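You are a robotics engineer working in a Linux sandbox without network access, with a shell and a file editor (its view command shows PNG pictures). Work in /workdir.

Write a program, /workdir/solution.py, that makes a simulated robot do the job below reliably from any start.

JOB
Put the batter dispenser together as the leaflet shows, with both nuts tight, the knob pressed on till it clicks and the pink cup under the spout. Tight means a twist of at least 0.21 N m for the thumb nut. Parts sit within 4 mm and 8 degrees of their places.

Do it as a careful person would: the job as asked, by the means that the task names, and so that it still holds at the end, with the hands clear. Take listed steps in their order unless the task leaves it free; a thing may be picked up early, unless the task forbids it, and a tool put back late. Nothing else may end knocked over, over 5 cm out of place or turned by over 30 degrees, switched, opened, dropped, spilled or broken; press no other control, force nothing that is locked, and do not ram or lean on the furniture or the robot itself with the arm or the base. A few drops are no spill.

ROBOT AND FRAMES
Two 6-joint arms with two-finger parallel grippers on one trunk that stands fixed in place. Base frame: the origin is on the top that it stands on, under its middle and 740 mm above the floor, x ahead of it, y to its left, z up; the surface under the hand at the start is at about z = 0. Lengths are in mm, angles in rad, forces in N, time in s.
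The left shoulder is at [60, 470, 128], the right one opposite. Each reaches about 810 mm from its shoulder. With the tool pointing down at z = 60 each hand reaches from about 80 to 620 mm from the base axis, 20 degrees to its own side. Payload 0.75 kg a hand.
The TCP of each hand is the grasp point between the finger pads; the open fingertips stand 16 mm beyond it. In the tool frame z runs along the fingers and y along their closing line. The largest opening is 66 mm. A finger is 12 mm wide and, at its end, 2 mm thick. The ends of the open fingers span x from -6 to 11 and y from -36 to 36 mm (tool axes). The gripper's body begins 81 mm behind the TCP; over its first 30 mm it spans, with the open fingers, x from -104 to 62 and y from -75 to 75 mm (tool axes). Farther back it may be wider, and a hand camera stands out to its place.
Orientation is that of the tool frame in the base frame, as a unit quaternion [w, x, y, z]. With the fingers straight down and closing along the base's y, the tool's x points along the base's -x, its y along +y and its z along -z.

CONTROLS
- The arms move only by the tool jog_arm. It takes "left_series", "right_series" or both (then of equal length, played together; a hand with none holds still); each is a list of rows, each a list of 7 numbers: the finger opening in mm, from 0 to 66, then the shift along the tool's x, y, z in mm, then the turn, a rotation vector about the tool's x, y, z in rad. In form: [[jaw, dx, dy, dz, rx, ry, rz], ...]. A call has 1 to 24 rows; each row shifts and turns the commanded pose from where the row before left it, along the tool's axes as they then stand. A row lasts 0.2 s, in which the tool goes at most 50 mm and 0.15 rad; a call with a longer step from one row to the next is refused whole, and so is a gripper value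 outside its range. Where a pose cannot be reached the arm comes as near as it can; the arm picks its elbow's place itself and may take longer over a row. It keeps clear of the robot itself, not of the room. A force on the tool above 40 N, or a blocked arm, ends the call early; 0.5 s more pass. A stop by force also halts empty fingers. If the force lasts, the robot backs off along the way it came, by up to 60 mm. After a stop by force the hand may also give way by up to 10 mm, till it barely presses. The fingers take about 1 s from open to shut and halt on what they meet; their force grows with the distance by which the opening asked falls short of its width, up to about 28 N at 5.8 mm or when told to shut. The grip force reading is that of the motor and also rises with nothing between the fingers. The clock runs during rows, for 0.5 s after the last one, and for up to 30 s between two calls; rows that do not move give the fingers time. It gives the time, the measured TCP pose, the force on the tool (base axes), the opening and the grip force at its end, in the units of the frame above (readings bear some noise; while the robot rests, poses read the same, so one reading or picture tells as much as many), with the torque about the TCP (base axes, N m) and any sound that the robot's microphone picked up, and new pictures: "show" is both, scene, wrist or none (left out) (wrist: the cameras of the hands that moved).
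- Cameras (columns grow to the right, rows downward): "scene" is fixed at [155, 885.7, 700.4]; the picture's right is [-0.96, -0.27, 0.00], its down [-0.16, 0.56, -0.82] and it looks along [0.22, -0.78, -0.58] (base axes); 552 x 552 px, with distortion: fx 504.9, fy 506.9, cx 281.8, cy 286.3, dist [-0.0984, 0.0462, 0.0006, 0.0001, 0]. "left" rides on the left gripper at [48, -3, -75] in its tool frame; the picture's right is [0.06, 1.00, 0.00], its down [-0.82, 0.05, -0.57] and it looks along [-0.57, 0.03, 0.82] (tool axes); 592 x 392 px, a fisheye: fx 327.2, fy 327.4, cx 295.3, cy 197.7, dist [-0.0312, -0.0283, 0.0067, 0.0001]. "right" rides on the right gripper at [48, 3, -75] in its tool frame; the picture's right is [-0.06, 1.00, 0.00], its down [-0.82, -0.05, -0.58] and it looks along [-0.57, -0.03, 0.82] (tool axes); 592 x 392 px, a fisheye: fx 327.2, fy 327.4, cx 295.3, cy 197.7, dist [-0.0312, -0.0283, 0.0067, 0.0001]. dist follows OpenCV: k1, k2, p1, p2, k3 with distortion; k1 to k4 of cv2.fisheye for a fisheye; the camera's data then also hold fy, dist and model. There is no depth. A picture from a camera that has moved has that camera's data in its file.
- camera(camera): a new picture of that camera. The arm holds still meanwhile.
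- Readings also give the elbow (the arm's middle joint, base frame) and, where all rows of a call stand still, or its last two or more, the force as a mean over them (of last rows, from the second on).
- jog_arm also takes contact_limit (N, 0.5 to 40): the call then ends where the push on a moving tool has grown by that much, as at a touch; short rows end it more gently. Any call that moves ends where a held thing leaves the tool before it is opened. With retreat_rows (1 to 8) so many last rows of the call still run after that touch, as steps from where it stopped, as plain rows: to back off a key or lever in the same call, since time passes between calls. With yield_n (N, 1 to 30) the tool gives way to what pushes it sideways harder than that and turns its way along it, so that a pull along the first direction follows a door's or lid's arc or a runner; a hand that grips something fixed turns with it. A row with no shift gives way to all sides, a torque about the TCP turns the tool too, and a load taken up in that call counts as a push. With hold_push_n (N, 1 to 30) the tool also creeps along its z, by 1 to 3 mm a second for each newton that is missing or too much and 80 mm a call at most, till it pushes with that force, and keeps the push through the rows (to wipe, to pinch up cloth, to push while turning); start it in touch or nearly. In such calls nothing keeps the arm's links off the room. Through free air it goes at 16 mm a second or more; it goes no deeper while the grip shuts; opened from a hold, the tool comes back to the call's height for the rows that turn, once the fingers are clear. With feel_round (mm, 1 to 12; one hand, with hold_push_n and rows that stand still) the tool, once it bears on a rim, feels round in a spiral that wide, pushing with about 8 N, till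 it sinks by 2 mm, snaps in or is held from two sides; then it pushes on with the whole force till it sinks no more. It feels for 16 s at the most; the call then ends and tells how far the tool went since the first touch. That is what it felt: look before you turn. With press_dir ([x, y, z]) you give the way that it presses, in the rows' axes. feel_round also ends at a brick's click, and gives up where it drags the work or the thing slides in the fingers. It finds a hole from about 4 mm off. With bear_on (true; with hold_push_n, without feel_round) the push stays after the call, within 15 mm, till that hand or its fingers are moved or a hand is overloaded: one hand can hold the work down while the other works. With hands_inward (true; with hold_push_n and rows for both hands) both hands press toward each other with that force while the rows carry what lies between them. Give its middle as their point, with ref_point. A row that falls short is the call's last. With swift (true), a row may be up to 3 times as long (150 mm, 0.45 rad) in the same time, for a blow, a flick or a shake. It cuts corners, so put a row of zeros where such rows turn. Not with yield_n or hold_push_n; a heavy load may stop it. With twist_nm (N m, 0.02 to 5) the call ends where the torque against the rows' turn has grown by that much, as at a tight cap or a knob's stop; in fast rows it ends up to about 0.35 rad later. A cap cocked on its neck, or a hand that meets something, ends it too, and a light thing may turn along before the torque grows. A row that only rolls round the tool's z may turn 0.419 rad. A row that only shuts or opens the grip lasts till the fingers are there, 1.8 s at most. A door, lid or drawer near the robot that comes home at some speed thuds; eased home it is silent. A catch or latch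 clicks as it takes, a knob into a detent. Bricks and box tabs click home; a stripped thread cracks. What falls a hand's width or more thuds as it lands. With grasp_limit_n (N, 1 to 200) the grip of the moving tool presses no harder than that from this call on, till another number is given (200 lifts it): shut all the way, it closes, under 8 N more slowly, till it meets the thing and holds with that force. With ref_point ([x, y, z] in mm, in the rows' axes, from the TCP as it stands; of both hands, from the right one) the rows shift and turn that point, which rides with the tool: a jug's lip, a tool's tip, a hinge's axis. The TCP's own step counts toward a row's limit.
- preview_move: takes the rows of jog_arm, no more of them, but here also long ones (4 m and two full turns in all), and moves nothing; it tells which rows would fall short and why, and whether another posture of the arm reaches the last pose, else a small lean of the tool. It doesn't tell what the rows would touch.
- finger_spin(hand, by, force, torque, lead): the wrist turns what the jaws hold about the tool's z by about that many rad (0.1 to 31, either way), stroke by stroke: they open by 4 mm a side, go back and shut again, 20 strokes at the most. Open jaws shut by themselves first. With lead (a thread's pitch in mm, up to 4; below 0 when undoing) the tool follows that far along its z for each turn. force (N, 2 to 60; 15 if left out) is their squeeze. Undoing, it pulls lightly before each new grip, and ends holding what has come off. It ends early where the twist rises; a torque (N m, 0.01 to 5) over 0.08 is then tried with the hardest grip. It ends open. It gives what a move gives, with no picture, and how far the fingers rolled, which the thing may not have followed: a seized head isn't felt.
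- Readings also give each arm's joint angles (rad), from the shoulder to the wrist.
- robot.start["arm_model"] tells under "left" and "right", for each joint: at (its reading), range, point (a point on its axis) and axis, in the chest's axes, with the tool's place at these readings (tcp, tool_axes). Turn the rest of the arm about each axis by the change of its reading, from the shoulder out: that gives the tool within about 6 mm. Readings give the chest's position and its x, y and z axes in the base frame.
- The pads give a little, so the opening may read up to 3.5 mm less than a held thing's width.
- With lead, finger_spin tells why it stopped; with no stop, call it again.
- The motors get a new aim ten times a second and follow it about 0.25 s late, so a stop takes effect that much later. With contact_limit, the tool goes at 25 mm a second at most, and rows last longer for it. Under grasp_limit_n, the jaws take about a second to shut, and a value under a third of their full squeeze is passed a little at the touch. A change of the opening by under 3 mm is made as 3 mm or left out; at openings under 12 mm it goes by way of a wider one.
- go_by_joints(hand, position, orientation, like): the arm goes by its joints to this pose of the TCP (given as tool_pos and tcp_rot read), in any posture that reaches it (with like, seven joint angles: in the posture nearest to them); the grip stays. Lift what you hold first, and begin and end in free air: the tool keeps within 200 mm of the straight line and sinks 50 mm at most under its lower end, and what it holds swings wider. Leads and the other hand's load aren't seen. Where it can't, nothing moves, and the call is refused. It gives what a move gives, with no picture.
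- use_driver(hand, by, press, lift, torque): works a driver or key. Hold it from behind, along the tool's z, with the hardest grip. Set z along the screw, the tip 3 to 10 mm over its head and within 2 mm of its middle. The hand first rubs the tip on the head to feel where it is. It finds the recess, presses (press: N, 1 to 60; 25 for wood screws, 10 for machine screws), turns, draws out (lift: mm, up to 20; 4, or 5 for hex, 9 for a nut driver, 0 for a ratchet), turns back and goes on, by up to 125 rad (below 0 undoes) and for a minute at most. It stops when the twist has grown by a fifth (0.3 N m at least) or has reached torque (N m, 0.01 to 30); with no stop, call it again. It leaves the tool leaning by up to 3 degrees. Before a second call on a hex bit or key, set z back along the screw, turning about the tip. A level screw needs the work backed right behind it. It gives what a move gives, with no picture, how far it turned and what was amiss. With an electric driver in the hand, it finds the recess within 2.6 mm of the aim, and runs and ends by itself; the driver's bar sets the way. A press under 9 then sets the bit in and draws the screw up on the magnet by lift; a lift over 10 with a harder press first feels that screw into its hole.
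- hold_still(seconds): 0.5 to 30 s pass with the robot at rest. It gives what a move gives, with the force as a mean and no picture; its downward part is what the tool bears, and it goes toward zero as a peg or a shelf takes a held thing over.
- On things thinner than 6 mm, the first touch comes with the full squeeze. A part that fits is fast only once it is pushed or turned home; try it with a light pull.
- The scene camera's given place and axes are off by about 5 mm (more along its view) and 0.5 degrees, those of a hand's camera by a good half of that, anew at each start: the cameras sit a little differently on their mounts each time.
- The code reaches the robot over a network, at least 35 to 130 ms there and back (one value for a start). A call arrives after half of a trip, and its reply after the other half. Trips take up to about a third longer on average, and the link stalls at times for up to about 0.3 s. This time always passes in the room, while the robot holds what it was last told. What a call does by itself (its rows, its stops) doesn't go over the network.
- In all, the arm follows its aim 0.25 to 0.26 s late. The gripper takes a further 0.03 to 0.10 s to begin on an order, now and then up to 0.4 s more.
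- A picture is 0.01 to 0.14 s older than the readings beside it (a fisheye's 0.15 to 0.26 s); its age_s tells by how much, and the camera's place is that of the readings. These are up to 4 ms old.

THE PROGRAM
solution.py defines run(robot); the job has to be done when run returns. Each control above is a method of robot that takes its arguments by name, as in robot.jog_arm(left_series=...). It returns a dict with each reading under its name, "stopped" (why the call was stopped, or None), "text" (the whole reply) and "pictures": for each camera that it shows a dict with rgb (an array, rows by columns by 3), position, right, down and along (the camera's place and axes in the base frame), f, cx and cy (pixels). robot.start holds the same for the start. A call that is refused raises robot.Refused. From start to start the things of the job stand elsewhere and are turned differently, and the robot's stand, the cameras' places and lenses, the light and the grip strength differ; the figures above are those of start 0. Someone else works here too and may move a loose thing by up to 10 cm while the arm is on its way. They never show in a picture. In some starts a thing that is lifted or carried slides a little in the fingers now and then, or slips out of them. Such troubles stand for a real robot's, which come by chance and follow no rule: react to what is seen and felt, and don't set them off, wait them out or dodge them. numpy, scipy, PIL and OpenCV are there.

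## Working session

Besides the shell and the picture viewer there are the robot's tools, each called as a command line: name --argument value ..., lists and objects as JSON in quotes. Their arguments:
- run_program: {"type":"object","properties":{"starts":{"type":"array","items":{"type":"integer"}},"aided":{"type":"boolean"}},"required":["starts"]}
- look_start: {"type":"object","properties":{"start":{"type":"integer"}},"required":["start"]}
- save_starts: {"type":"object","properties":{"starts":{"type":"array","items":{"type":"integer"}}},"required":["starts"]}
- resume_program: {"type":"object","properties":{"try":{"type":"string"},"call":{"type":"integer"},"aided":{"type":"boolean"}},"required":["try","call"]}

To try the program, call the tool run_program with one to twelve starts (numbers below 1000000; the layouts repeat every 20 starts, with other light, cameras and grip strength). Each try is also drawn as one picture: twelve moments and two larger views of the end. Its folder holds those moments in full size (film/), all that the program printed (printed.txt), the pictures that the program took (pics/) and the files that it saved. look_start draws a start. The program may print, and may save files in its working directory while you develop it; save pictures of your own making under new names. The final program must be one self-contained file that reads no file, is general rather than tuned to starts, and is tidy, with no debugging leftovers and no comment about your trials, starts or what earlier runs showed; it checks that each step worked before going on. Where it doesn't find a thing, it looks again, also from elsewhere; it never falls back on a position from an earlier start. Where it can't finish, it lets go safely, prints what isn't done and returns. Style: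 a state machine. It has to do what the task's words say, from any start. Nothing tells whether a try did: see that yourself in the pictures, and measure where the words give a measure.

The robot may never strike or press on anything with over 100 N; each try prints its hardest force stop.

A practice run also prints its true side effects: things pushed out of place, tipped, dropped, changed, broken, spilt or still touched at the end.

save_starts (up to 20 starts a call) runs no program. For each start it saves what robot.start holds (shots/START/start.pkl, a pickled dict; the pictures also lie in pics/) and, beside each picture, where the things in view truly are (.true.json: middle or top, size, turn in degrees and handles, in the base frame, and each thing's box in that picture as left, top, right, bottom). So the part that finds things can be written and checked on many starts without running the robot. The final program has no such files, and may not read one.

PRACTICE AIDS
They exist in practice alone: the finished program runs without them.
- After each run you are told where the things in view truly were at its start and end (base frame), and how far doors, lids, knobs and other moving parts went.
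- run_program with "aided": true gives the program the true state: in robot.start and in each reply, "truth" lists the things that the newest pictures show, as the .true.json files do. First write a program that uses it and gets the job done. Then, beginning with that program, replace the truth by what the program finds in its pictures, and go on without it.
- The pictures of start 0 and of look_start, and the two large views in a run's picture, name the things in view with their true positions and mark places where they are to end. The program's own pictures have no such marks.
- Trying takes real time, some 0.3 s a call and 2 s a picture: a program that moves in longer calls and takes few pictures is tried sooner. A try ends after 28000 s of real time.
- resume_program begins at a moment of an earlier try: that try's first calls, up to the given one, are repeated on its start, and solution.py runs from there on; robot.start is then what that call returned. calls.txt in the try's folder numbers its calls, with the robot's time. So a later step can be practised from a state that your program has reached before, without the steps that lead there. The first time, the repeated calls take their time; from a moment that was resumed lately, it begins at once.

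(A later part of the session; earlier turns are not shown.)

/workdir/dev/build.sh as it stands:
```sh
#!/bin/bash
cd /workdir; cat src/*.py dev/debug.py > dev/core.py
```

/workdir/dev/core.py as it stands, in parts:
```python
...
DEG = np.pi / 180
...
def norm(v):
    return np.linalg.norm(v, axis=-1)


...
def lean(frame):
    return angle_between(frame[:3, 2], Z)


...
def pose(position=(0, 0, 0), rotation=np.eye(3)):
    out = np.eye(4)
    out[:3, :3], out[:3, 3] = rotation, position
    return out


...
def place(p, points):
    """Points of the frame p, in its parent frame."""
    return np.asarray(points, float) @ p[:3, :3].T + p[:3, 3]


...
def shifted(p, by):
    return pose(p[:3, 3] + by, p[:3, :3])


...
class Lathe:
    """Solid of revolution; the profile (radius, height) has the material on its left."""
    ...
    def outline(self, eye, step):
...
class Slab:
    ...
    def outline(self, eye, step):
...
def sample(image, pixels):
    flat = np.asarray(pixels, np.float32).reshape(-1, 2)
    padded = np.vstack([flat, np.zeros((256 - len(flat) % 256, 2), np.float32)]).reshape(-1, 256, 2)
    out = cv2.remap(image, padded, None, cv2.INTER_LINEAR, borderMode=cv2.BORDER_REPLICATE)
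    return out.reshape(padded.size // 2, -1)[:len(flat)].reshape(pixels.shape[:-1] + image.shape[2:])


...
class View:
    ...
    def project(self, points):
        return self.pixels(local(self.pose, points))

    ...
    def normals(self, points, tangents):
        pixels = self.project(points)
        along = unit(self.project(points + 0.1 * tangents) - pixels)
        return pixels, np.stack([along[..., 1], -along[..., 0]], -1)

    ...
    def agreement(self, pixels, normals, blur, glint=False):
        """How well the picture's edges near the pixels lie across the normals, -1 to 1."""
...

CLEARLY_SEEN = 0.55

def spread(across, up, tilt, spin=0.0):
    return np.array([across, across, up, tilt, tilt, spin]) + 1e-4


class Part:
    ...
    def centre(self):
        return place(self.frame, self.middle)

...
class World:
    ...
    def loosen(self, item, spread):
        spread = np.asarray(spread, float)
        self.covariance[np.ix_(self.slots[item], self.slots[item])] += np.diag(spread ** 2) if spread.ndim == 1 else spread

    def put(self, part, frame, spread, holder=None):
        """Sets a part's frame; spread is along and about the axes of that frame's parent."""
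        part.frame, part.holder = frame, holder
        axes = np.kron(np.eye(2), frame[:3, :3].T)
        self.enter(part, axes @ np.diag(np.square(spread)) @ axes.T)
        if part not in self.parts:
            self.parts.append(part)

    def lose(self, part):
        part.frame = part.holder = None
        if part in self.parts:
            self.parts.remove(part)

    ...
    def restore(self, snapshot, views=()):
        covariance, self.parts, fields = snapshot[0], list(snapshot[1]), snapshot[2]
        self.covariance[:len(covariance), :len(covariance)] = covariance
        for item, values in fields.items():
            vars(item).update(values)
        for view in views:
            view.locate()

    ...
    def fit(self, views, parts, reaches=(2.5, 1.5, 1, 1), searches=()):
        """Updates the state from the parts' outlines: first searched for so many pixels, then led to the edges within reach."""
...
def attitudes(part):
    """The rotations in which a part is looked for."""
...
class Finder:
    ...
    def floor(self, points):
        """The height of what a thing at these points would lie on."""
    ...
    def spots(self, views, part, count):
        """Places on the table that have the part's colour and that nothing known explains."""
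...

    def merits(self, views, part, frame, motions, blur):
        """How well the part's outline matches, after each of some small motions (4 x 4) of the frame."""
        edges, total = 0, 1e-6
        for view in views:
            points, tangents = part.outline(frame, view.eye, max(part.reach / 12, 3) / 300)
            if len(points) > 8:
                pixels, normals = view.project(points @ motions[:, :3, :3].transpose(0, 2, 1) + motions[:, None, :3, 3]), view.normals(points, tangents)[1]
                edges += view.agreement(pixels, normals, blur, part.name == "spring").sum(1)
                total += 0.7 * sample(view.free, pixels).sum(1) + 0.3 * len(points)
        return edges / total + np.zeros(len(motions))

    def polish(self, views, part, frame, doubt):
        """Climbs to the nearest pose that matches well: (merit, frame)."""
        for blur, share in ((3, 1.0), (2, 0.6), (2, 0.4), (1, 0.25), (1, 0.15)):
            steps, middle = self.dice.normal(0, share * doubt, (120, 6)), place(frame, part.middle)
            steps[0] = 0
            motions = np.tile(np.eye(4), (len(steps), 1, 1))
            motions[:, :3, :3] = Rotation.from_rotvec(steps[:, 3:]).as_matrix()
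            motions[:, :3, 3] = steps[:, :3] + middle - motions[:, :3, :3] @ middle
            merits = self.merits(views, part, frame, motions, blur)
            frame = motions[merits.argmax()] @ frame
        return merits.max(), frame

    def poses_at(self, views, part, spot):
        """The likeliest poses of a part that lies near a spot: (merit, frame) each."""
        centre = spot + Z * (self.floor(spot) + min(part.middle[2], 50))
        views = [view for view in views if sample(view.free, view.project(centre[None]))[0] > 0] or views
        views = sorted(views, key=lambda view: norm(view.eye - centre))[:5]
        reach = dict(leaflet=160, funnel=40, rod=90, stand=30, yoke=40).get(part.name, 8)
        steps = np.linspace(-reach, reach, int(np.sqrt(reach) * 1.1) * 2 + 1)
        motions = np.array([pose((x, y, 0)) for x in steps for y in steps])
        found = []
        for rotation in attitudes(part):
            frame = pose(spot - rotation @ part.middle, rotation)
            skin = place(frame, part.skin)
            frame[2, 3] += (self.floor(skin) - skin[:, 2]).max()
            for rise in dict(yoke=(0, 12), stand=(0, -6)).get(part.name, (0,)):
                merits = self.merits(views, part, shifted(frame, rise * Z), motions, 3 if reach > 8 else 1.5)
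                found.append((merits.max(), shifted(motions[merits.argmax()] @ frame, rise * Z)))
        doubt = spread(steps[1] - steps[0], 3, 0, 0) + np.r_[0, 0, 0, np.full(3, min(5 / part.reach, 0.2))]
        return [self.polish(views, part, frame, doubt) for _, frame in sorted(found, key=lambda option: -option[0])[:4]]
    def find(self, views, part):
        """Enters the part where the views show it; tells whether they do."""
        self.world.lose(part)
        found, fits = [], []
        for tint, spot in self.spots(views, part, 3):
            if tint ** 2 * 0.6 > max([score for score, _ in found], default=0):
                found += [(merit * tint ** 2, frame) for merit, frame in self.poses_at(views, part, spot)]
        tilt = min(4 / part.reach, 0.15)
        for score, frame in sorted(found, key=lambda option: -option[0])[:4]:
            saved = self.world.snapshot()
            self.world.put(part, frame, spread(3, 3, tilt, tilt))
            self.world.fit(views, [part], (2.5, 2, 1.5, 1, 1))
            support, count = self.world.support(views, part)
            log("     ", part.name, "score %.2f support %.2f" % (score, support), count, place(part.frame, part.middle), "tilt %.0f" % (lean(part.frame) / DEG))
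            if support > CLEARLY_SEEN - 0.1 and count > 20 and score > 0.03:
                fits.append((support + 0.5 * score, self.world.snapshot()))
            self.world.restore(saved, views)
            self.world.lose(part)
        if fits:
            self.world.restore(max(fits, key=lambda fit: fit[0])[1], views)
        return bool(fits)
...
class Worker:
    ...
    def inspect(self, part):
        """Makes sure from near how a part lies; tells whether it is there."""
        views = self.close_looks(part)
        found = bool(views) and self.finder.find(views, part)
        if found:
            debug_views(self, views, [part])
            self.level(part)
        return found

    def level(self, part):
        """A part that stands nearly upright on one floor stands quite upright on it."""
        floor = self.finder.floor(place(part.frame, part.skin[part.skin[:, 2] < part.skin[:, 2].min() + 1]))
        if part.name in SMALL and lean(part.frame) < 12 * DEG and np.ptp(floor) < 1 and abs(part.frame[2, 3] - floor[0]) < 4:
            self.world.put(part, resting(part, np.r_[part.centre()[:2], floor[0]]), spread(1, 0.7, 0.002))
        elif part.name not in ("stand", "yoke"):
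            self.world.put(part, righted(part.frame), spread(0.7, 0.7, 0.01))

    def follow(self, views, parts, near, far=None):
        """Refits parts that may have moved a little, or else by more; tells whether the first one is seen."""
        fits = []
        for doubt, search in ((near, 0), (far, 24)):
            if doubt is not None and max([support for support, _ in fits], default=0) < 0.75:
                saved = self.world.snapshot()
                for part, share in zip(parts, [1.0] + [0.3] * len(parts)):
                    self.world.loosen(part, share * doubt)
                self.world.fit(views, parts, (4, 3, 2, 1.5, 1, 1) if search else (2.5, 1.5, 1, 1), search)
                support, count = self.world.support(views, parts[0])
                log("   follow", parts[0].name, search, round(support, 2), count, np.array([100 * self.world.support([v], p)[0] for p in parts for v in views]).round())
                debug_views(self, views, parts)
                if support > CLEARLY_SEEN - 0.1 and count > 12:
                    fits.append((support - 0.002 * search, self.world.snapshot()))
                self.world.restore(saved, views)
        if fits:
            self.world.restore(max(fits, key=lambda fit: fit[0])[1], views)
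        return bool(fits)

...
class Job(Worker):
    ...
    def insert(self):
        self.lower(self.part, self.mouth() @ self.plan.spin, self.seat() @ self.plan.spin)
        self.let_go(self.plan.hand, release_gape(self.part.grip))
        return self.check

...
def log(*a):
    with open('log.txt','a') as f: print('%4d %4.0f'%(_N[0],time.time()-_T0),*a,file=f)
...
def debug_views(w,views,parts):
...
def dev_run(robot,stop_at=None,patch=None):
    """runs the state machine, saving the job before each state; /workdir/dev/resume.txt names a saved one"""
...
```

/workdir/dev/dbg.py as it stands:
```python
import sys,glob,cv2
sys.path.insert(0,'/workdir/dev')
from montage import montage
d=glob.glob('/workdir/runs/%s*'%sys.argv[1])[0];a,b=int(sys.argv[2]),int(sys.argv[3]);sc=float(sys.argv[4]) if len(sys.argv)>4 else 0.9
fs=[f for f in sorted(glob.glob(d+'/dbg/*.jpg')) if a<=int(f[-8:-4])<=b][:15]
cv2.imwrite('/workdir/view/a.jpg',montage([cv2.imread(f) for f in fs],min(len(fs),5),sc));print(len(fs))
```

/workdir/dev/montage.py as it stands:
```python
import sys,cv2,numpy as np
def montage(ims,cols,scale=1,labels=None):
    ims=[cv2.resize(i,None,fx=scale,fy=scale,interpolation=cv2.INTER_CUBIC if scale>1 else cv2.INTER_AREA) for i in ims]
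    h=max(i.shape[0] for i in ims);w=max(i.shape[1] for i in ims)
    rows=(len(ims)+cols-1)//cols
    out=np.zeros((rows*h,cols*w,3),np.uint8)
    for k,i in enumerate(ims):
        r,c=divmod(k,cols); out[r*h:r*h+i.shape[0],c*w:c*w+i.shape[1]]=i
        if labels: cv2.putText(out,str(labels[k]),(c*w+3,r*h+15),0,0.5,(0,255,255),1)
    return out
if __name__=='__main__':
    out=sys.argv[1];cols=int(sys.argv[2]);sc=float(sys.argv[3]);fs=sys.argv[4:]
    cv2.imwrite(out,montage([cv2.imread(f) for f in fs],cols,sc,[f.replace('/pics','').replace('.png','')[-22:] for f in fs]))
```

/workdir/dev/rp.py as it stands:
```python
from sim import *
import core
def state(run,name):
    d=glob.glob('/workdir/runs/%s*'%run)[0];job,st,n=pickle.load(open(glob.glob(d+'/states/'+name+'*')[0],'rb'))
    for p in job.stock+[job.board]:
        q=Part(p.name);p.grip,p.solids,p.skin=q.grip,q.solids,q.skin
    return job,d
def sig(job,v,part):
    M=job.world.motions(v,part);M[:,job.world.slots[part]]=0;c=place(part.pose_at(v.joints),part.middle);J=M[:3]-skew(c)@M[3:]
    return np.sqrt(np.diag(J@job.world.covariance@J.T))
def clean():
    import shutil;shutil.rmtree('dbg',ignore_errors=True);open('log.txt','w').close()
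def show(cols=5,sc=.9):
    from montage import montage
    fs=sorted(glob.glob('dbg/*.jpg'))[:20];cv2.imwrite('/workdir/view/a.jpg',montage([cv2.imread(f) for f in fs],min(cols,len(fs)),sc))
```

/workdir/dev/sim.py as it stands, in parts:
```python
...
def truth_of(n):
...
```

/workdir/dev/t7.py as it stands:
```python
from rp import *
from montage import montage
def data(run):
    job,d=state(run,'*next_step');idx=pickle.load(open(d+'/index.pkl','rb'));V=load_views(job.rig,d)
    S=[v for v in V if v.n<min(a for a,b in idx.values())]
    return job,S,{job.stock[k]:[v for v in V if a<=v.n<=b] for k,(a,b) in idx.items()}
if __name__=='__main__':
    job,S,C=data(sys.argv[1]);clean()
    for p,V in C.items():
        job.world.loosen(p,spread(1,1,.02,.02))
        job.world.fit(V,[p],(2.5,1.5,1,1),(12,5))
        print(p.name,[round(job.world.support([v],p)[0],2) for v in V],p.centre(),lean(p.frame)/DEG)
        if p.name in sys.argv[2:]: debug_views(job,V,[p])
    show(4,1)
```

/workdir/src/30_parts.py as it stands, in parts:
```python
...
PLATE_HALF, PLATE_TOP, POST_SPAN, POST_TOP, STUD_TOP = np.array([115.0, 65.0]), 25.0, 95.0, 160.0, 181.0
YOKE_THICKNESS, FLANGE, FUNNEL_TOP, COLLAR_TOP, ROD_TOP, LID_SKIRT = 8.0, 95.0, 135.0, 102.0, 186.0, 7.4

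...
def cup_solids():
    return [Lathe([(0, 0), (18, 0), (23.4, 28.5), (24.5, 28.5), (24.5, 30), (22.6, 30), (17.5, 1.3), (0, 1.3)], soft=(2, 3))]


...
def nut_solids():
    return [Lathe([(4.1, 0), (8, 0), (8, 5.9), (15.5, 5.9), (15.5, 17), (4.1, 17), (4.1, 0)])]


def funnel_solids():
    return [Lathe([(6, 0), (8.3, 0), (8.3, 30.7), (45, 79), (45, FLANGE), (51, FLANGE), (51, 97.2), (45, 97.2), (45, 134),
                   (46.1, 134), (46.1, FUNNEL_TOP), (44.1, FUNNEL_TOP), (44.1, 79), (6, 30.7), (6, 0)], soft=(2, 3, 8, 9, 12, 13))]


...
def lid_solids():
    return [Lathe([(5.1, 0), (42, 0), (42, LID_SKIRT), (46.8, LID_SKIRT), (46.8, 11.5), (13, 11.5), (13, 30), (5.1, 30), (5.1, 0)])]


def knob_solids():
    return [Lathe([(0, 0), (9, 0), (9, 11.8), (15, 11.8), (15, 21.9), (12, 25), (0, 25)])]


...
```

```bash
cd /workdir; python3 - <<'E'
import re
def sub(f,a,b):
    s=open(f).read();assert s.count(a)==1,(f,a,s.count(a));open(f,'w').write(s.replace(a,b))
f='src/30_parts.py'
sub(f,"[Lathe([(0, 0), (18, 0), (23.4, 28.5), (24.5, 28.5), (24.5, 30), (22.6, 30), (17.5, 1.3), (0, 1.3)], soft=(2, 3))]","[Lathe([(0, 0), (18.4, 0), (23.9, 28.7), (25.25, 29.5), (25, 30.5), (22.7, 30), (17.6, 1.4), (0, 1.4)], soft=(2, 3, 4))]")
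sub(f,"""[Lathe([(6, 0), (8.3, 0), (8.3, 30.7), (45, 79), (45, FLANGE), (51, FLANGE), (51, 97.2), (45, 97.2), (45, 134),
                   (46.1, 134), (46.1, FUNNEL_TOP), (44.1, FUNNEL_TOP), (44.1, 79), (6, 30.7), (6, 0)], soft=(2, 3, 8, 9, 12, 13))]""",
"""[Lathe([(6, 0), (8.9, 0), (8.9, 31), (45, 79.2), (45, FLANGE), (51, FLANGE), (51, 97.6), (45, 97.6), (45, 133.3), (46.25, 134.6),
                   (44.75, FUNNEL_TOP), (43.8, 134.7), (44, 79), (6, 31), (6, 0)], soft=(2, 3, 8, 9, 10, 12, 13))]""")
sub(f,"8.0, 95.0, 135.0, 102.0, 186.0, 7.4","8.0, 95.5, 135.0, 102.0, 186.0, 7.5")
sub(f,"[Lathe([(5.1, 0), (42, 0), (42, LID_SKIRT), (46.8, LID_SKIRT), (46.8, 11.5), (13, 11.5), (13, 30), (5.1, 30), (5.1, 0)])]","[Lathe([(4.85, 0), (40.6, 0), (40.6, LID_SKIRT), (47, LID_SKIRT), (47, 11.5), (12.9, 11.5), (12.9, 29.6), (4.85, 29.6), (4.85, 0)])]")
sub(f,"[Lathe([(0, 0), (9, 0), (9, 11.8), (15, 11.8), (15, 21.9), (12, 25), (0, 25)])]","[Lathe([(0, 16), (4.3, 16), (4.3, 0), (8.9, 0), (8.9, 12), (15, 12), (15, 21.9), (12, 25), (0, 25), (0, 16)], soft=(1,))]")
sub(f,"(8, 0), (8, 5.9), (15.5, 5.9)","(7.9, 0), (7.9, 6), (15.5, 6)")
E
cat > dev/sub.py <<'E'
def sub(f,a,b):
    f='/workdir/src/'+[x for x in __import__('os').listdir('/workdir/src') if x.startswith(f)][0]
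    s=open(f).read();assert s.count(a)==1,(f,a[:60],s.count(a));open(f,'w').write(s.replace(a,b))
def between(f,a,b,new):
    """replaces from the start of a up to (not including) b"""
    f='/workdir/src/'+[x for x in __import__('os').listdir('/workdir/src') if x.startswith(f)][0]
    s=open(f).read();assert s.count(a)==1,(f,a,s.count(a));i=s.index(a);j=len(s) if b is None else s.index(b,i+1);open(f,'w').write(s[:i]+new+s[j:])
E
dev/build.sh; cd dev; cat > t8.py <<'E'
from t7 import *
ims=[]
for n,nm in ((34,'lid'),(25,'lid'),(30,'funnel')):
    job,S,C=data('013_start%d'%n)
    p=job.named[nm];print(n,nm,p.centre(),lean(p.frame)/DEG)
    for v in (C[p]+C[p])[:4]:
        c=v.project(p.centre()).astype(int);R=110 if nm=='lid' else 140
        pad=lambda a:cv2.copyMakeBorder(a,R,R,R,R,0)[c[1]:c[1]+2*R,c[0]:c[0]+2*R]
        ims.append(cv2.resize(pad(v.rgb[...,::-1].copy()),(450,450),interpolation=cv2.INTER_CUBIC)[::-1,::-1])
cv2.imwrite('/workdir/view/a.jpg',montage(ims,4,1))
E
OMP_NUM_THREADS=1 python3 t8.py
```

```text
34 lid [ 229.7 -250.8   26.9] 0.1622222061418786
25 lid [ 149.7 -260.1   25.6] 16.440459176191563
30 funnel [595.8   9.5  37.1] 66.08351510895497
```

View /workdir/view/a.jpg

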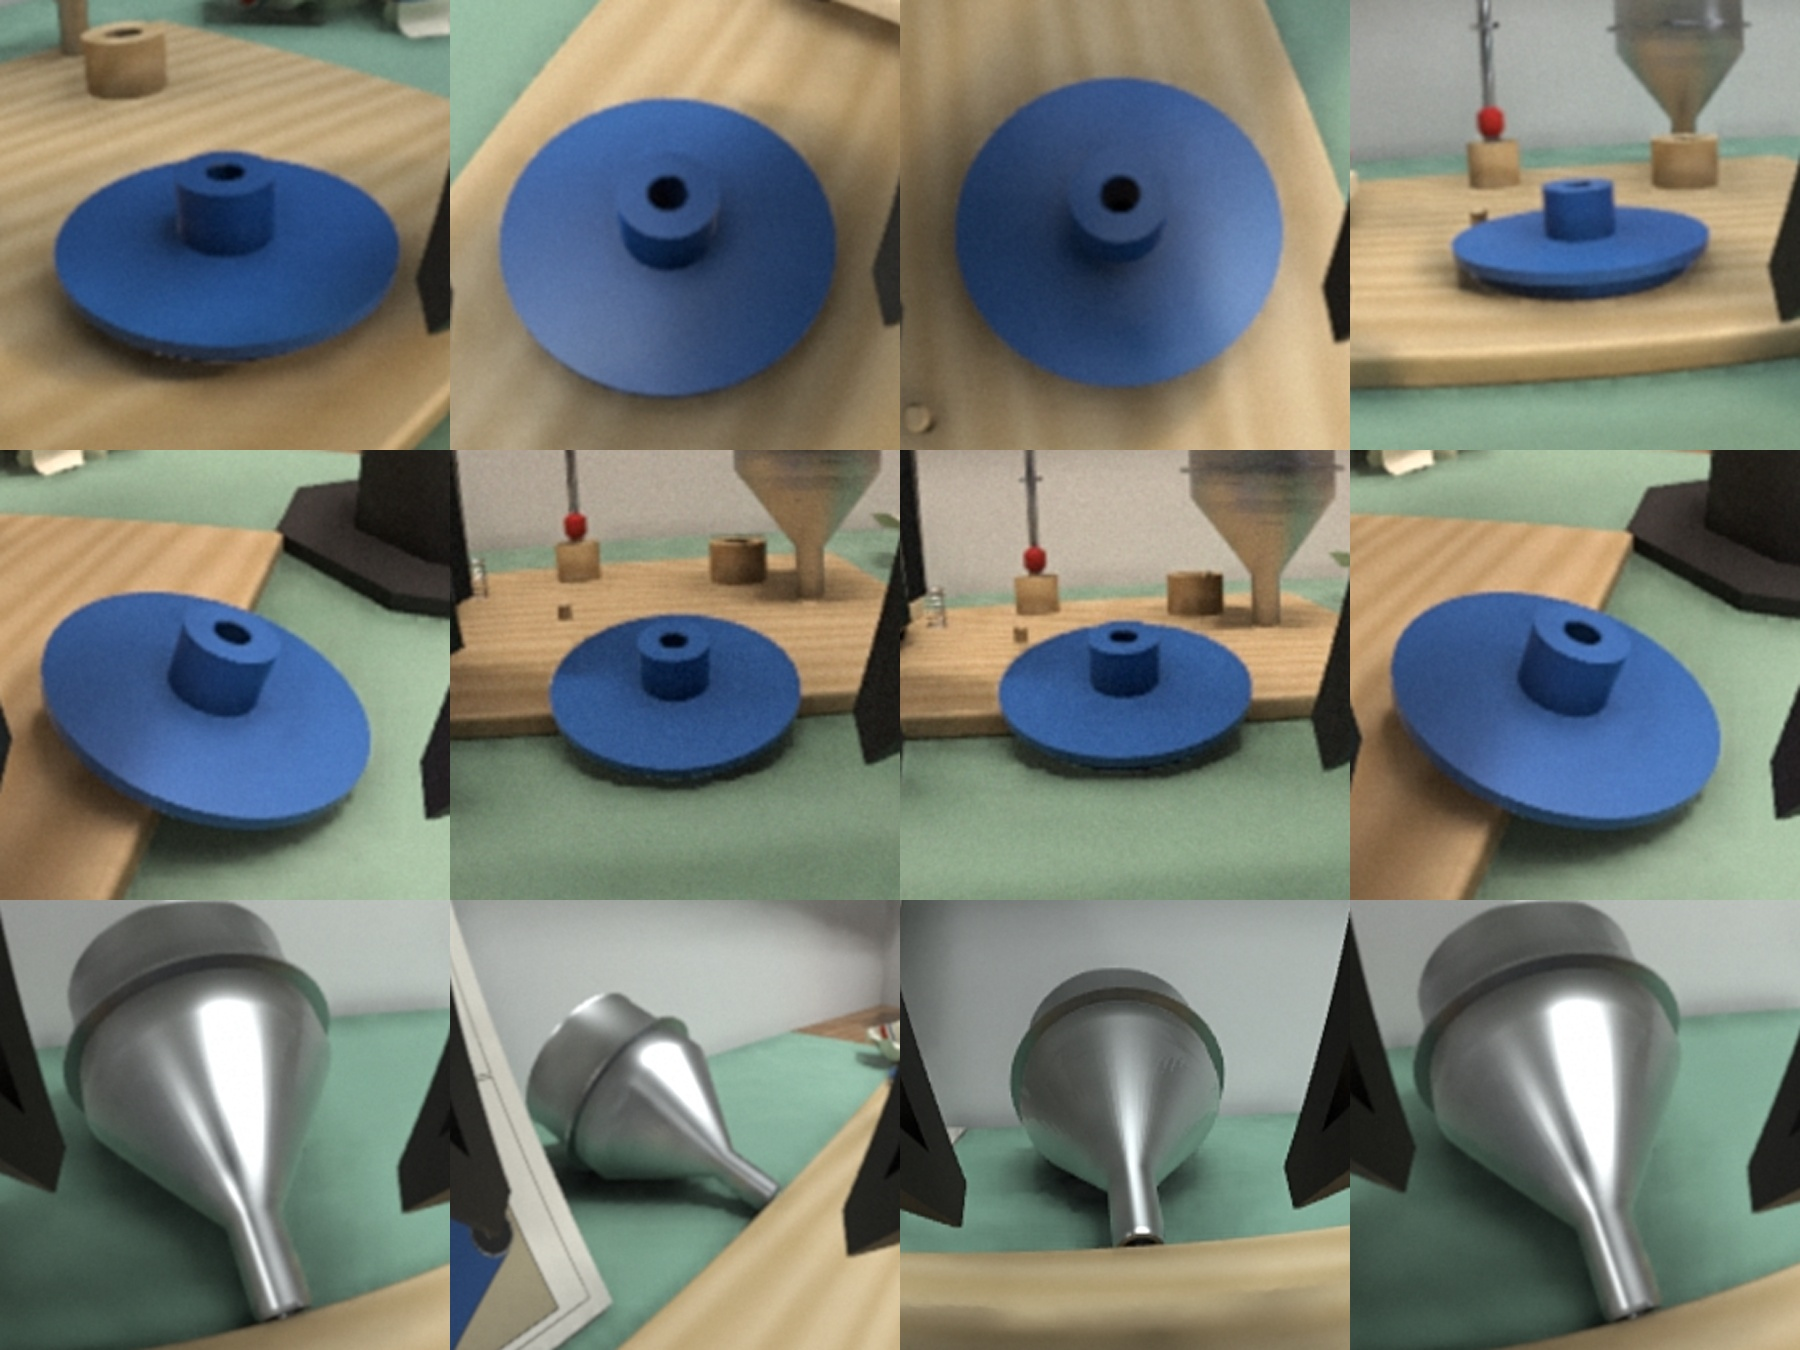

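```bash
cd /workdir/dev; python3 - <<'E'
from sub import *
sub('30',"(40.6, 0), (40.6, LID_SKIRT), (47, LID_SKIRT), (47, 11.5), (12.9, 11.5), (12.9, 29.6), (4.85, 29.6), (4.85, 0)])]","(40.6, 0), (43, LID_SKIRT), (47, LID_SKIRT), (47, 11.5), (12.9, 11.5), (12.9, 29.6), (4.85, 29.6), (4.85, 0)])]")
between('78',"    def merits(",None,'''    def merits(self, views, part, frame, motions, blur):
        """How well the part's outline matches, to about blur mm, after each of some small motions (4 x 4) of the frame."""
        edges, total = 0, 1e-6
        for view in views:
            points, tangents = part.outline(frame, view.eye, max(part.reach / 12, 3) / 300)
            if len(points) > 8:
                zoom = max(np.round(800 / norm(view.eye - points.mean(0))) / 2, 1)
                pixels = view.project(points @ motions[:, :3, :3].transpose(0, 2, 1) + motions[:, None, :3, 3])
                edges += view.agreement(pixels, view.normals(points, tangents)[1], blur * zoom, part.name == "spring").sum(1) * zoom ** 0.5
                total += 0.7 * sample(view.free, pixels).sum(1) + 0.3 * len(points)
        return edges / total + np.zeros(len(motions))

    def polish(self, views, part, frame, doubt):
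        """Climbs to the nearest pose that matches well: (merit, frame)."""
        for blur, share in ((3, 1.0), (2, 0.6), (1.5, 0.4), (1, 0.25), (1, 0.15)):
            steps, middle = self.dice.normal(0, share * doubt, (120, 6)), place(frame, part.middle)
            steps[0] = 0
            motions = np.tile(np.eye(4), (len(steps), 1, 1))
            motions[:, :3, :3] = Rotation.from_rotvec(steps[:, 3:]).as_matrix()
            motions[:, :3, 3] = steps[:, :3] + middle - motions[:, :3, :3] @ middle
            merits = self.merits(views, part, frame, motions, blur)
            frame = motions[merits.argmax()] @ frame
        return merits.max(), frame

    def poses_at(self, views, part, spot):
        """The likeliest poses of a part that lies near a spot: (merit, frame) each."""
        centre = spot + Z * (self.floor(spot) + min(part.middle[2], 50))
        views = [view for view in views if sample(view.free, view.project(centre[None]))[0] > 0] or views
        views = sorted(views, key=lambda view: norm(view.eye - centre))[:5]
        reach = dict(leaflet=160, funnel=40, rod=90, stand=30, yoke=40).get(part.name, 8)
        steps = np.linspace(-reach, reach, int(np.sqrt(reach) * 1.1) * 2 + 1)
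        motions = np.array([pose((x, y, 0)) for x in steps for y in steps])
        found = []
        for rotation in attitudes(part):
            frame = pose(spot - rotation @ part.middle, rotation)
            skin = place(frame, part.skin)
            frame[2, 3] += (self.floor(skin) - skin[:, 2]).max()
            for rise in dict(yoke=(0, 12), stand=(0, -6)).get(part.name, (0,)):
                merits = self.merits(views, part, shifted(frame, rise * Z), motions, 3 if reach > 8 else 1.5)
                found.append((merits.max() + 0.03 * (abs(rotation[2, 2]) > 0.99), shifted(motions[merits.argmax()] @ frame, rise * Z)))
        doubt = spread(steps[1] - steps[0], 3, 0, 0) + np.r_[0, 0, 0, np.full(3, min(5 / part.reach, 0.2))]
        found = sorted(found, key=lambda option: -option[0])
        return [self.polish(views, part, frame, doubt) for _, frame in found[:4]] + [option for option in found[:8] if abs(option[1][2, 2]) > 0.99][:1]

    def choose(self, views, part, guesses, searches=()):
        """Enters the part at the best of some (bonus, frame) guesses; returns its support, 0 if none fits."""
        fits, tilt = [], min(4 / part.reach, 0.15)
        for bonus, frame in guesses:
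            saved = self.world.snapshot()
            self.world.put(part, frame, spread(3, 3, tilt, tilt))
            self.world.fit(views, [part], (2.5, 2, 1.5, 1, 1), searches)
            support, count = self.world.support(views, part)
            log("     ", part.name, "bonus %.2f support %.2f" % (bonus, support), count, place(part.frame, part.middle), "tilt %.0f" % (lean(part.frame) / DEG))
            if support > SEEN and count > 20:
                fits.append((support + bonus, support, self.world.snapshot()))
            self.world.restore(saved, views)
            self.world.lose(part)
        if not fits:
            return 0.0
        _, support, snapshot = max(fits, key=lambda fit: fit[0])
        self.world.restore(snapshot, views)
        return support

    def find(self, views, part):
        """Enters the part where the views of the whole table show it; tells whether they do."""
        self.world.lose(part)
        found = []
        for tint, spot in self.spots(views, part, 3):
            if tint ** 2 * 0.3 > max([score for score, _ in found], default=0):
                found += [(merit * tint ** 2 / 2, frame) for merit, frame in self.poses_at(views, part, spot)]
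        return self.choose(views, part, [guess for guess in sorted(found, key=lambda guess: -guess[0])[:5] if guess[0] > 0.015]) > 0

    def refind(self, views, part):
        """Enters the part anew from close views of the place where it was; tells whether they show it."""
        before, saved = part.frame, self.world.snapshot()
        if self.choose(views, part, [(0, before)], (10, 4)) < CLEARLY_SEEN:
            self.world.restore(saved, views)
            guesses = self.poses_at(views, part, part.centre() * [1, 1, 0])
            self.choose(views, part, [(0, frame) for _, frame in guesses] + [(0, before)], (4,))
        return part.frame is not None
''')
sub('60',"CLEARLY_SEEN = 0.55","SEEN, CLEARLY_SEEN = 0.47, 0.72")
E
./build.sh; cat > t9.py <<'E'
from t7 import *
def one(n):
    job,S,C=data('013_start%d'%n);T=truth_of(n);out=''
    for p,V in C.items():
        t=time.time();ok=job.finder.refind(V[:2],p)
        if not ok: out+='%d %s LOST\n'%(n,p.name);continue
        tr=min([t for t in T if NAMES[t['name']]==p.name],key=lambda t:norm(p.centre()-t['centre']))
        out+='%d %s %s tilt %.0f/%.0f sup %.2f %.1fs'%(n,p.name,p.centre()-tr['centre'],lean(p.frame)/DEG,tr['tilt'],job.world.support(V[:2],p)[0],time.time()-t)
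        job.level(p)
        # tracking from perturbed priors, single views
        rng=np.random.default_rng(0);sv=job.world.snapshot()
        for v in V[2:]:
            r=[]
            for k in range(6):
                job.world.restore(sv,[v]);p.frame=shifted(p.frame,rng.normal(0,[2.5,2.5,.5]));job.world.loosen(p,spread(3,.5,.01,.01))
                job.world.fit([v],[p],(2.5,1.5,1,1),(20,4));r.append(int(100*job.world.support([v],p)[0]))
            out+=' %s'%r
        job.world.restore(sv,V);out+='\n'
    return out
from multiprocessing import Pool
for o in Pool(2).imap(one,(34,27,28,25,30)): print(o,end='')
E
OMP_NUM_THREADS=1 python3 t9.py
```

```text
34 stand [ 0.  -1.   4.2] tilt 0/0 sup 0.84 0.3s [79, 80, 79, 79, 78, 79] [80, 82, 81, 84, 83, 80]
34 lid [-0.  -1.4  0.6] tilt 0/0 sup 0.80 0.2s [88, 88, 88, 88, 88, 88] [88, 89, 89, 86, 87, 88]
34 yoke [-1.1  2.1 -0.2] tilt 0/0 sup 0.79 0.2s [88, 89, 88, 89, 88, 88] [92, 92, 93, 93, 93, 92]
34 funnel [ 1.1 -1.   2.3] tilt 0/0 sup 0.80 0.2s [85, 84, 81, 85, 83, 83] [86, 78, 85, 84, 84, 85]
34 cup [ 2.  -0.4 -1.3] tilt 1/0 sup 0.78 0.2s
34 knob [-0.5  1.7 -0.6] tilt 0/0 sup 0.91 0.1s [89, 89, 89, 89, 90, 89]
34 rod [ 3.5 -1.8  1.5] tilt 1/0 sup 0.57 1.7s [75, 74, 73, 75, 74, 75] [75, 79, 77, 78, 77, 77]
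34 nut [-0.1  2.1 -0.9] tilt 2/0 sup 0.74 0.1s [77, 79, 80, 81, 77, 80]
34 nut [-0.5  1.3 -0.3] tilt 2/0 sup 0.84 0.1s [75, 75, 77, 75, 77, 77]
34 spring [ 0.3  1.5 -0. ] tilt 3/0 sup 0.70 0.6s [70, 72, 74, 68, 67, 70]
27 stand [-5.7  1.3  4.9] tilt 4/4 sup 0.84 0.3s [83, 83, 84, 83, 82, 83] [72, 70, 73, 72, 73, 72]
27 lid [-2.4  0.6  0.1] tilt 0/0 sup 0.84 0.2s [96, 96, 96, 96, 96, 96] [93, 93, 92, 93, 93, 92]
27 yoke [-6.5  3.2  0.9] tilt 0/0 sup 0.91 0.2s [92, 92, 92, 92, 91, 92] [72, 78, 76, 74, 73, 75]
27 funnel [-1.8  2.5  0.1] tilt 0/0 sup 0.78 0.3s [80, 81, 79, 79, 76, 80] [87, 88, 88, 88, 88, 87]
27 cup [-3.1  1.6  0.3] tilt 1/0 sup 0.81 0.2s [61, 60, 66, 61, 67, 61]
27 knob [-3.3  5.3  0.6] tilt 178/180 sup 0.72 0.8s
27 rod [-3.8  2.6  2.4] tilt 1/0 sup 0.82 0.2s [71, 68, 66, 71, 70, 70] [89, 91, 89, 88, 88, 90]
27 nut [-4.3  3.6 -0.2] tilt 3/0 sup 0.69 0.9s [57, 57, 57, 57, 57, 57]
27 nut [-6.6  2.3 -1.3] tilt 2/0 sup 0.68 1.0s [54, 53, 56, 53, 57, 53] [79, 78, 81, 70, 70, 78]
27 spring [-2.9  1.  -0.5] tilt 0/0 sup 0.80 0.2s [54, 55, 58, 64, 60, 63] [71, 69, 73, 69, 64, 61]
28 stand [ 5.3 -4.   7.4] tilt 3/4 sup 0.78 0.2s [90, 90, 90, 86, 85, 87]
28 lid [ 2.4 -3.3  0.5] tilt 0/0 sup 0.76 0.2s [96, 96, 96, 96, 96, 96] [77, 81, 82, 79, 79, 82]
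28 yoke [ 6.3 -1.4  1.1] tilt 0/0 sup 0.97 0.2s [91, 92, 92, 92, 92, 92] [97, 97, 97, 97, 97, 97]
28 funnel [ 2.1 -4.6  1.8] tilt 0/0 sup 0.73 2.0s [80, 80, 81, 81, 82, 81] [78, 78, 78, 78, 79, 78]
28 cup [ 4.6 -2.4  0.2] tilt 0/0 sup 0.68 1.1s [96, 96, 96, 97, 96, 97] [63, 60, 64, 58, 57, 62]
28 knob [ 5.6 -1.5  0.8] tilt 0/0 sup 0.93 0.2s [83, 83, 84, 83, 83, 83]
28 rod [ 2.8 -4.5  1.9] tilt 0/0 sup 0.85 0.2s [76, 76, 75, 75, 75, 76] [79, 79, 79, 78, 78, 80]
28 nut [ 6.  -1.5  0.3] tilt 1/0 sup 0.83 0.1s [77, 77, 73, 77, 76, 77]
28 nut [ 5.7 -2.6 -1.9] tilt 1/0 sup 0.72 0.1s
28 spring [ 2.8 -4.  -0.4] tilt 0/0 sup 0.72 0.6s [55, 52, 56, 48, 32, 51]
25 stand [1.1 2.3 4.2] tilt 0/0 sup 0.80 0.2s [81, 81, 82, 82, 81, 81] [81, 84, 83, 85, 85, 82]
25 lid [ 1.2  2.  -0.6] tilt 17/17 sup 0.80 0.2s [84, 84, 76, 84, 83, 84]
25 yoke [2.4 3.2 0.4] tilt 0/0 sup 0.98 0.2s [93, 93, 92, 93, 92, 93] [90, 90, 91, 94, 93, 91]
25 funnel [-1.1  1.4  1.3] tilt 0/0 sup 0.84 0.2s [90, 90, 90, 90, 89, 90] [81, 80, 80, 80, 80, 80]
25 cup [ 0.4  2.2 -1.6] tilt 77/78 sup 0.78 0.1s [67, 67, 52, 68, 38, 68] [65, 64, 65, 65, 63, 67]
25 knob [ 2.5  2.5 -0.2] tilt 0/0 sup 0.84 1.0s [91, 91, 91, 91, 93, 92]
25 rod [-0.1  1.1  2.5] tilt 1/0 sup 0.85 0.2s [79, 78, 80, 79, 80, 79] [82, 83, 85, 83, 84, 84]
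25 nut [ 2.1  2.8 -1.3] tilt 2/0 sup 0.77 0.1s [68, 67, 66, 65, 66, 65]
25 nut [ 2.5  3.2 -0. ] tilt 27/25 sup 0.84 0.1s [84, 83, 85, 83, 83, 83]
25 spring [ 1.3  2.5 -0.7] tilt 3/0 sup 0.89 0.2s
30 stand [4.6 1.  4. ] tilt 0/0 sup 0.84 0.2s [80, 79, 78, 78, 75, 80] [79, 80, 78, 78, 78, 78]
30 lid [8.8 2.3 1.6] tilt 1/0 sup 0.85 0.2s [82, 82, 82, 82, 81, 82] [84, 84, 83, 84, 85, 84]
30 yoke [2.9 4.1 0.5] tilt 0/0 sup 0.93 0.2s [91, 92, 91, 91, 91, 91] [79, 82, 82, 82, 81, 81]
30 funnel [7.4 5.1 1.6] tilt 67/66 sup 0.76 0.2s [86, 86, 65, 85, 68, 86]
30 cup [8.1 2.6 0.3] tilt 0/0 sup 0.81 0.2s [88, 86, 90, 86, 86, 86]
30 knob [4.3 5.2 0.1] tilt 0/0 sup 0.73 1.0s [85, 86, 88, 86, 88, 86]
30 rod [7.2 3.8 1.4] tilt 0/0 sup 0.89 0.2s [87, 87, 86, 89, 86, 87] [83, 86, 86, 83, 84, 85]
30 nut [ 4.4  4.6 -0.9] tilt 4/0 sup 0.67 0.9s [74, 74, 67, 75, 68, 71]
30 nut [ 3.7  2.5 -0.1] tilt 51/50 sup 0.64 0.9s [57, 56, 65, 46, 47, 53]
30 spring [4.8 3.  0.1] tilt 0/0 sup 0.75 0.2s
```

```bash
cd /workdir/dev; python3 - <<'E'
from sub import *
sub('86',"self.finder.find(views, part)\n        if found","self.finder.refind(views, part)\n        if found")
between('86',"        for doubt, search in ((near, 0)","        if fits:",'''        for doubt, searches in ((near, (5,)), (far, (24, 4))):
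            if doubt is not None and max([support for support, _ in fits], default=0) < CLEARLY_SEEN:
                saved = self.world.snapshot()
                for part, share in zip(parts, [1.0] + [0.3] * len(parts)):
                    self.world.loosen(part, share * doubt)
                self.world.fit(views, parts, searches=searches)
                support, count = self.world.support(views, parts[0])
                log("   follow", parts[0].name, searches[0], round(support, 2), count, np.array([100 * self.world.support([v], p)[0] for p in parts for v in views]).round())
                debug_views(self, views, parts)
                if support > SEEN and count > 12:
                    fits.append((support - 0.002 * searches[0], self.world.snapshot()))
                self.world.restore(saved, views)
''')
E
./build.sh; cd ..; cat > solution.py <<'E'
import sys;sys.path.insert(0,'/workdir/dev')
from core import *
def run(robot):
    dev_run(robot)
E
```

```text
(no output)
```

run_program --starts '[34]' --aided true

```text
start 34: the program ran to its end; ended at 317 s after 188 calls; force stops 0; side effects: yoke nut is still touched; picture: runs/014_start34/film.png
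truly, at the start (base frame, mm): dispenser stand middle [281.0, -22.0, 103.0], turned -90.0 degrees; small pink cup middle [408.0, -90.0, 27.0], turned -168.0 degrees; funnel yoke middle [301.0, 263.0, 28.0], turned 0.0 degrees; batter funnel middle [450.0, -338.0, 80.0], turned -39.0 degrees; valve rod middle [416.0, -207.0, 105.0], turned -90.0 degrees; valve spring middle [411.0, 16.0, 26.0], turned 103.0 degrees; funnel lid middle [229.0, -250.0, 27.0], turned 28.0 degrees; thumb nut middle [119.0, 159.0, 9.0], turned 144.0 degrees; thumb nut middle [396.0, 153.0, 21.0], turned 5.0 degrees; valve knob middle [349.0, 146.0, 25.0], turned -170.0 degrees; dispenser board middle [316.0, -22.0, 20.0], turned -90.0 degrees; dispenser leaflet middle [594.0, 285.0, 133.0], turned -89.0 degrees
truly, at the end (base frame, mm): dispenser stand middle [281.0, -22.0, 103.0], turned -90.0 degrees; small pink cup middle [281.0, -21.0, 53.0], turned -150.0 degrees; funnel yoke middle [281.0, -23.0, 176.0], turned -89.0 degrees; batter funnel middle [450.0, -338.0, 80.0], turned -39.0 degrees; valve rod middle [416.0, -207.0, 105.0], turned -90.0 degrees; valve spring middle [411.0, 16.0, 26.0], turned 103.0 degrees; funnel lid middle [229.0, -250.0, 27.0], turned 28.0 degrees; thumb nut middle [119.0, 159.0, 9.0], turned 144.0 degrees; thumb nut middle [281.0, 72.0, 202.0], turned -25.0 degrees; valve knob middle [349.0, 146.0, 25.0], turned -170.0 degrees; dispenser board middle [316.0, -22.0, 20.0], turned -90.0 degrees; dispenser leaflet middle [594.0, 285.0, 133.0], turned -89.0 degrees
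```

```bash
cd /workdir; grep -v bonus runs/014_start34/log.txt | cut -c1-200; tail -5 runs/014_start34/printed.txt
```

```text
   0    0 STATE survey None
  28   49 STATE next_step None
  32   59 STATE choose_grasp cup in the ring
  32   60 plan right 0.28 pitch 0 None
  32   60 STATE pick cup in the ring
  35   65    follow cup 5 0.95 312 [95.]
  40   67    follow cup 5 0.95 344 [95.]
  44   70    grip miss 0.5 opening 44.8
  46   72    follow cup 5 0.75 312 [75.]
  46   72    in hand [ 2.5  0.6 -0.6] [ 0.4 -0.2  0.2] deg
  46   72 STATE approach cup in the ring
  50   77    follow cup 5 0.69 405 [68. 73. 57. 76.]
  50   77    follow cup 24 0.63 403 [60. 70. 72. 62.]
  60   84    lined up miss 3.31 [1.6 1.4 9.6] [ 0.4 -0.3  0.1] deg
  62   85    follow cup 5 0.69 398 [68. 72. 71. 65.]
  62   86    follow cup 24 0.73 397 [71. 79. 74. 68.]
  72   93    lined up miss 0.52 [0.5 0.2 2.1] [-0.3  0.2  0.1] deg
  72   93 STATE insert cup in the ring
  72   93      lower h 10.1 push 0.0 off [0.4 0.3] [ 1.   1.  -2.2]
  73   94      lower h 8.8 push -0.0 off [-1.  0.] [-1.5 -3.9 -0.4]
  74   95      lower h 9.1 push 0.8 off [0.  0.5] [-1.8 -5.2 -0.2]
  75   96      lower h 5.9 push 0.1 off [-0.7 -0.4] [-1.9 -3.8  0.3]
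  76   96      lower h 5.5 push 2.1 off [ 0.9 -0.3] [-3.3 -5.5 -0.3]
  77   97      lower h 4.0 push 2.6 off [0.6 0.6] [-2.8 -3.3  0.8]
  78   97      lower h 0.3 push 1.2 off [-1.2 -0.2] [0.3 0.3 1.2]
  79   98      lower h -0.6 push 2.6 off [-0.3  1. ] [-3.1 -4.9  2.1]
  80   99      lower h -1.8 push 3.0 off [-0.7  0.1] [0.6 3.9 6. ]
  81  100      lower h -2.0 push 3.1 off [-0.4  0.2] [-4.7 -7.5  2.7]
  82  101      lower h -2.0 push 5.5 off [-0.3  0.6] [-3.6 -5.4  5.2]
  84  103 STATE check cup in the ring
  86  105    follow cup 5 0.83 441 [90. 66. 81. 68.]
  86  105 check True [ 1.2 -0.3 -0.8] tilt 0.1
  86  105    TRUTH dispenser stand [281.0, -22.0, 103.0] -90.0 0 [12.0, 193.0]
  86  105    TRUTH small pink cup [281.0, -20.0, 53.0] -151.0 0 [38.0, 68.0]
  86  105 STATE next_step cup in the ring
  91  112 STATE choose_grasp yoke on the posts
  91  112 plan left 0.34 pitch 15 None
  91  112 STATE pick yoke on the posts
  94  115    follow yoke 5 0.96 507 [96.]
  99  117    follow yoke 5 0.97 533 [97.]
 104  120    grip miss 0.4 opening 13.3
 106  122    follow yoke 5 0.9 409 [90.]
 106  122    in hand [1.  0.8 0. ] [ 0.7 -0.3  0.1] deg
 106  122 STATE approach yoke on the posts
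 110  130    follow yoke 5 0.76 861 [92. 61. 88. 76.]
 113  132    lined up miss 0.43 [0.1 0.4 6.9] [ 0.1 -0.1 -0.4] deg
 115  134    follow yoke 5 0.81 850 [93. 71. 89. 81.]
 125  141    lined up miss 2.45 [-1.1  0.6 -0.1] [-0.1  0.8  0.2] deg
 125  141 STATE insert yoke on the posts
 125  141      lower h 20.9 push 0.1 off [0.6 1.1] [-1.   2.5 -0.7]
 126  141      lower h 21.0 push 0.0 off [-0.4 -0.8] [-1.8  6.8 -1.9]
 127  143      lower h 19.5 push 0.2 off [ 0.2 -1.8] [-2.3  3.1  0.8]
 128  144      lower h 18.3 push 0.1 off [0.  0.2] [ 2.1 -6.5  0.8]
 129  145      lower h 16.9 push 0.1 off [0.6 1.7] [ 0.   2.6 -0.4]
 130  145      lower h 14.6 push 0.1 off [0.7 0.8] [-2.3 10.4 -3. ]
 131  146      lower h 12.0 push 1.0 off [0.8 0.7] [-2.3 10.4 -0.6]
 132  147      lower h 7.9 push 3.6 off [0.7 0.8] [0.8 3.4 5.6]
 133  149      lower h 4.2 push 0.7 off [0.8 0.8] [ 1.3 -5.4  2.1]
 134  150      lower h 4.2 push 0.4 off [0.8 0.7] [-3.7 15.4 -1.6]
 135  151      lower h 4.1 push 1.7 off [0.6 0.6] [-2.9 15.8 -1.5]
 136  152      lower h 4.0 push 3.2 off [0.6 0.3] [-4.4 17.4  0.8]
 137  153      lower h 2.1 push 3.1 off [ 0.5 -0.1] [-1.5 12.2  3.6]
 138  154      lower h -0.3 push 4.7 off [0.5 0.2] [0.4 7.1 5.3]
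 140  156 STATE check yoke on the posts
 142  157    follow yoke 5 0.87 908 [97. 77. 94. 82.]
 142  157 check True [ 0.3 -0.1 -0.8] tilt 0.4
 142  157    TRUTH dispenser stand [281.0, -22.0, 103.0] -90.0 0 [12.0, 193.0]
 142  157    TRUTH funnel yoke [281.0, -23.0, 176.0] -89.0 0 [172.0, 180.0]
 142  157 STATE next_step yoke on the posts
 146  163 STATE choose_grasp first nut tight
 146  163 plan left 0.26 pitch 0 None
 146  163 STATE pick first nut tight
 149  167    follow nut 5 0.64 151 [64.]
 149  167    follow nut 24 0.64 151 [64.]
 155  169    follow nut 5 0.59 171 [59.]
 155  169    follow nut 24 0.6 171 [60.]
 160  174    grip miss 0.5 opening 30.1
 162  177    follow nut 5 0.66 131 [66.]
 162  177    follow nut 24 0.73 131 [73.]
 162  177    in hand [-1.1  1.1 -0.1] [ 0.6  2.3 -0.6] deg
 162  177 STATE approach first nut tight
 166  184    follow nut 5 0.69 196 [74. 59. 92. 67. 97. 59.]
 166  184    follow nut 24 0.67 196 [73. 56. 93. 67. 96. 62.]
 176  191    lined up miss 1.10 [0.5 0.3 7.9] [-0.5  0.1  0.2] deg
 178  192    follow nut 5 0.64 194 [73. 48. 98. 74. 99. 59.]
 178  193    follow nut 24 0.63 195 [74. 41. 98. 77. 98. 59.]
 188  201    lined up miss 0.78 [0.3 0.1 1.3] [-0.1  0.2  0.3] deg
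 188  201 STATE screw first nut tight
```

```bash
cd /workdir; sed -n 48,74p runs/014_start34/calls.txt | cut -c1-220; python3 dev/dbg.py 014 44 190 0.9
```

```text
48 116.9 s jog_arm
49 117.0 s camera
50 117.1 s camera
51 119.2 s jog_arm
52 120.3 s jog_arm
53 121.5 s jog_arm
54 123.0 s jog_arm
55 124.2 s jog_arm
56 125.3 s jog_arm
57 126.5 s jog_arm
58 127.9 s jog_arm
59 129.3 s jog_arm
60 130.8 s jog_arm
61 130.9 s camera
62 131.0 s camera
63 132.8 s jog_arm
64 134.0 s jog_arm
65 135.4 s jog_arm
66 136.8 s jog_arm
67 138.0 s jog_arm
68 139.2 s jog_arm
69 140.4 s jog_arm
70 141.8 s jog_arm
71 143.2 s jog_arm
72 144.6 s jog_arm
73 146.2 s jog_arm
74 147.4 s jog_arm
15
```

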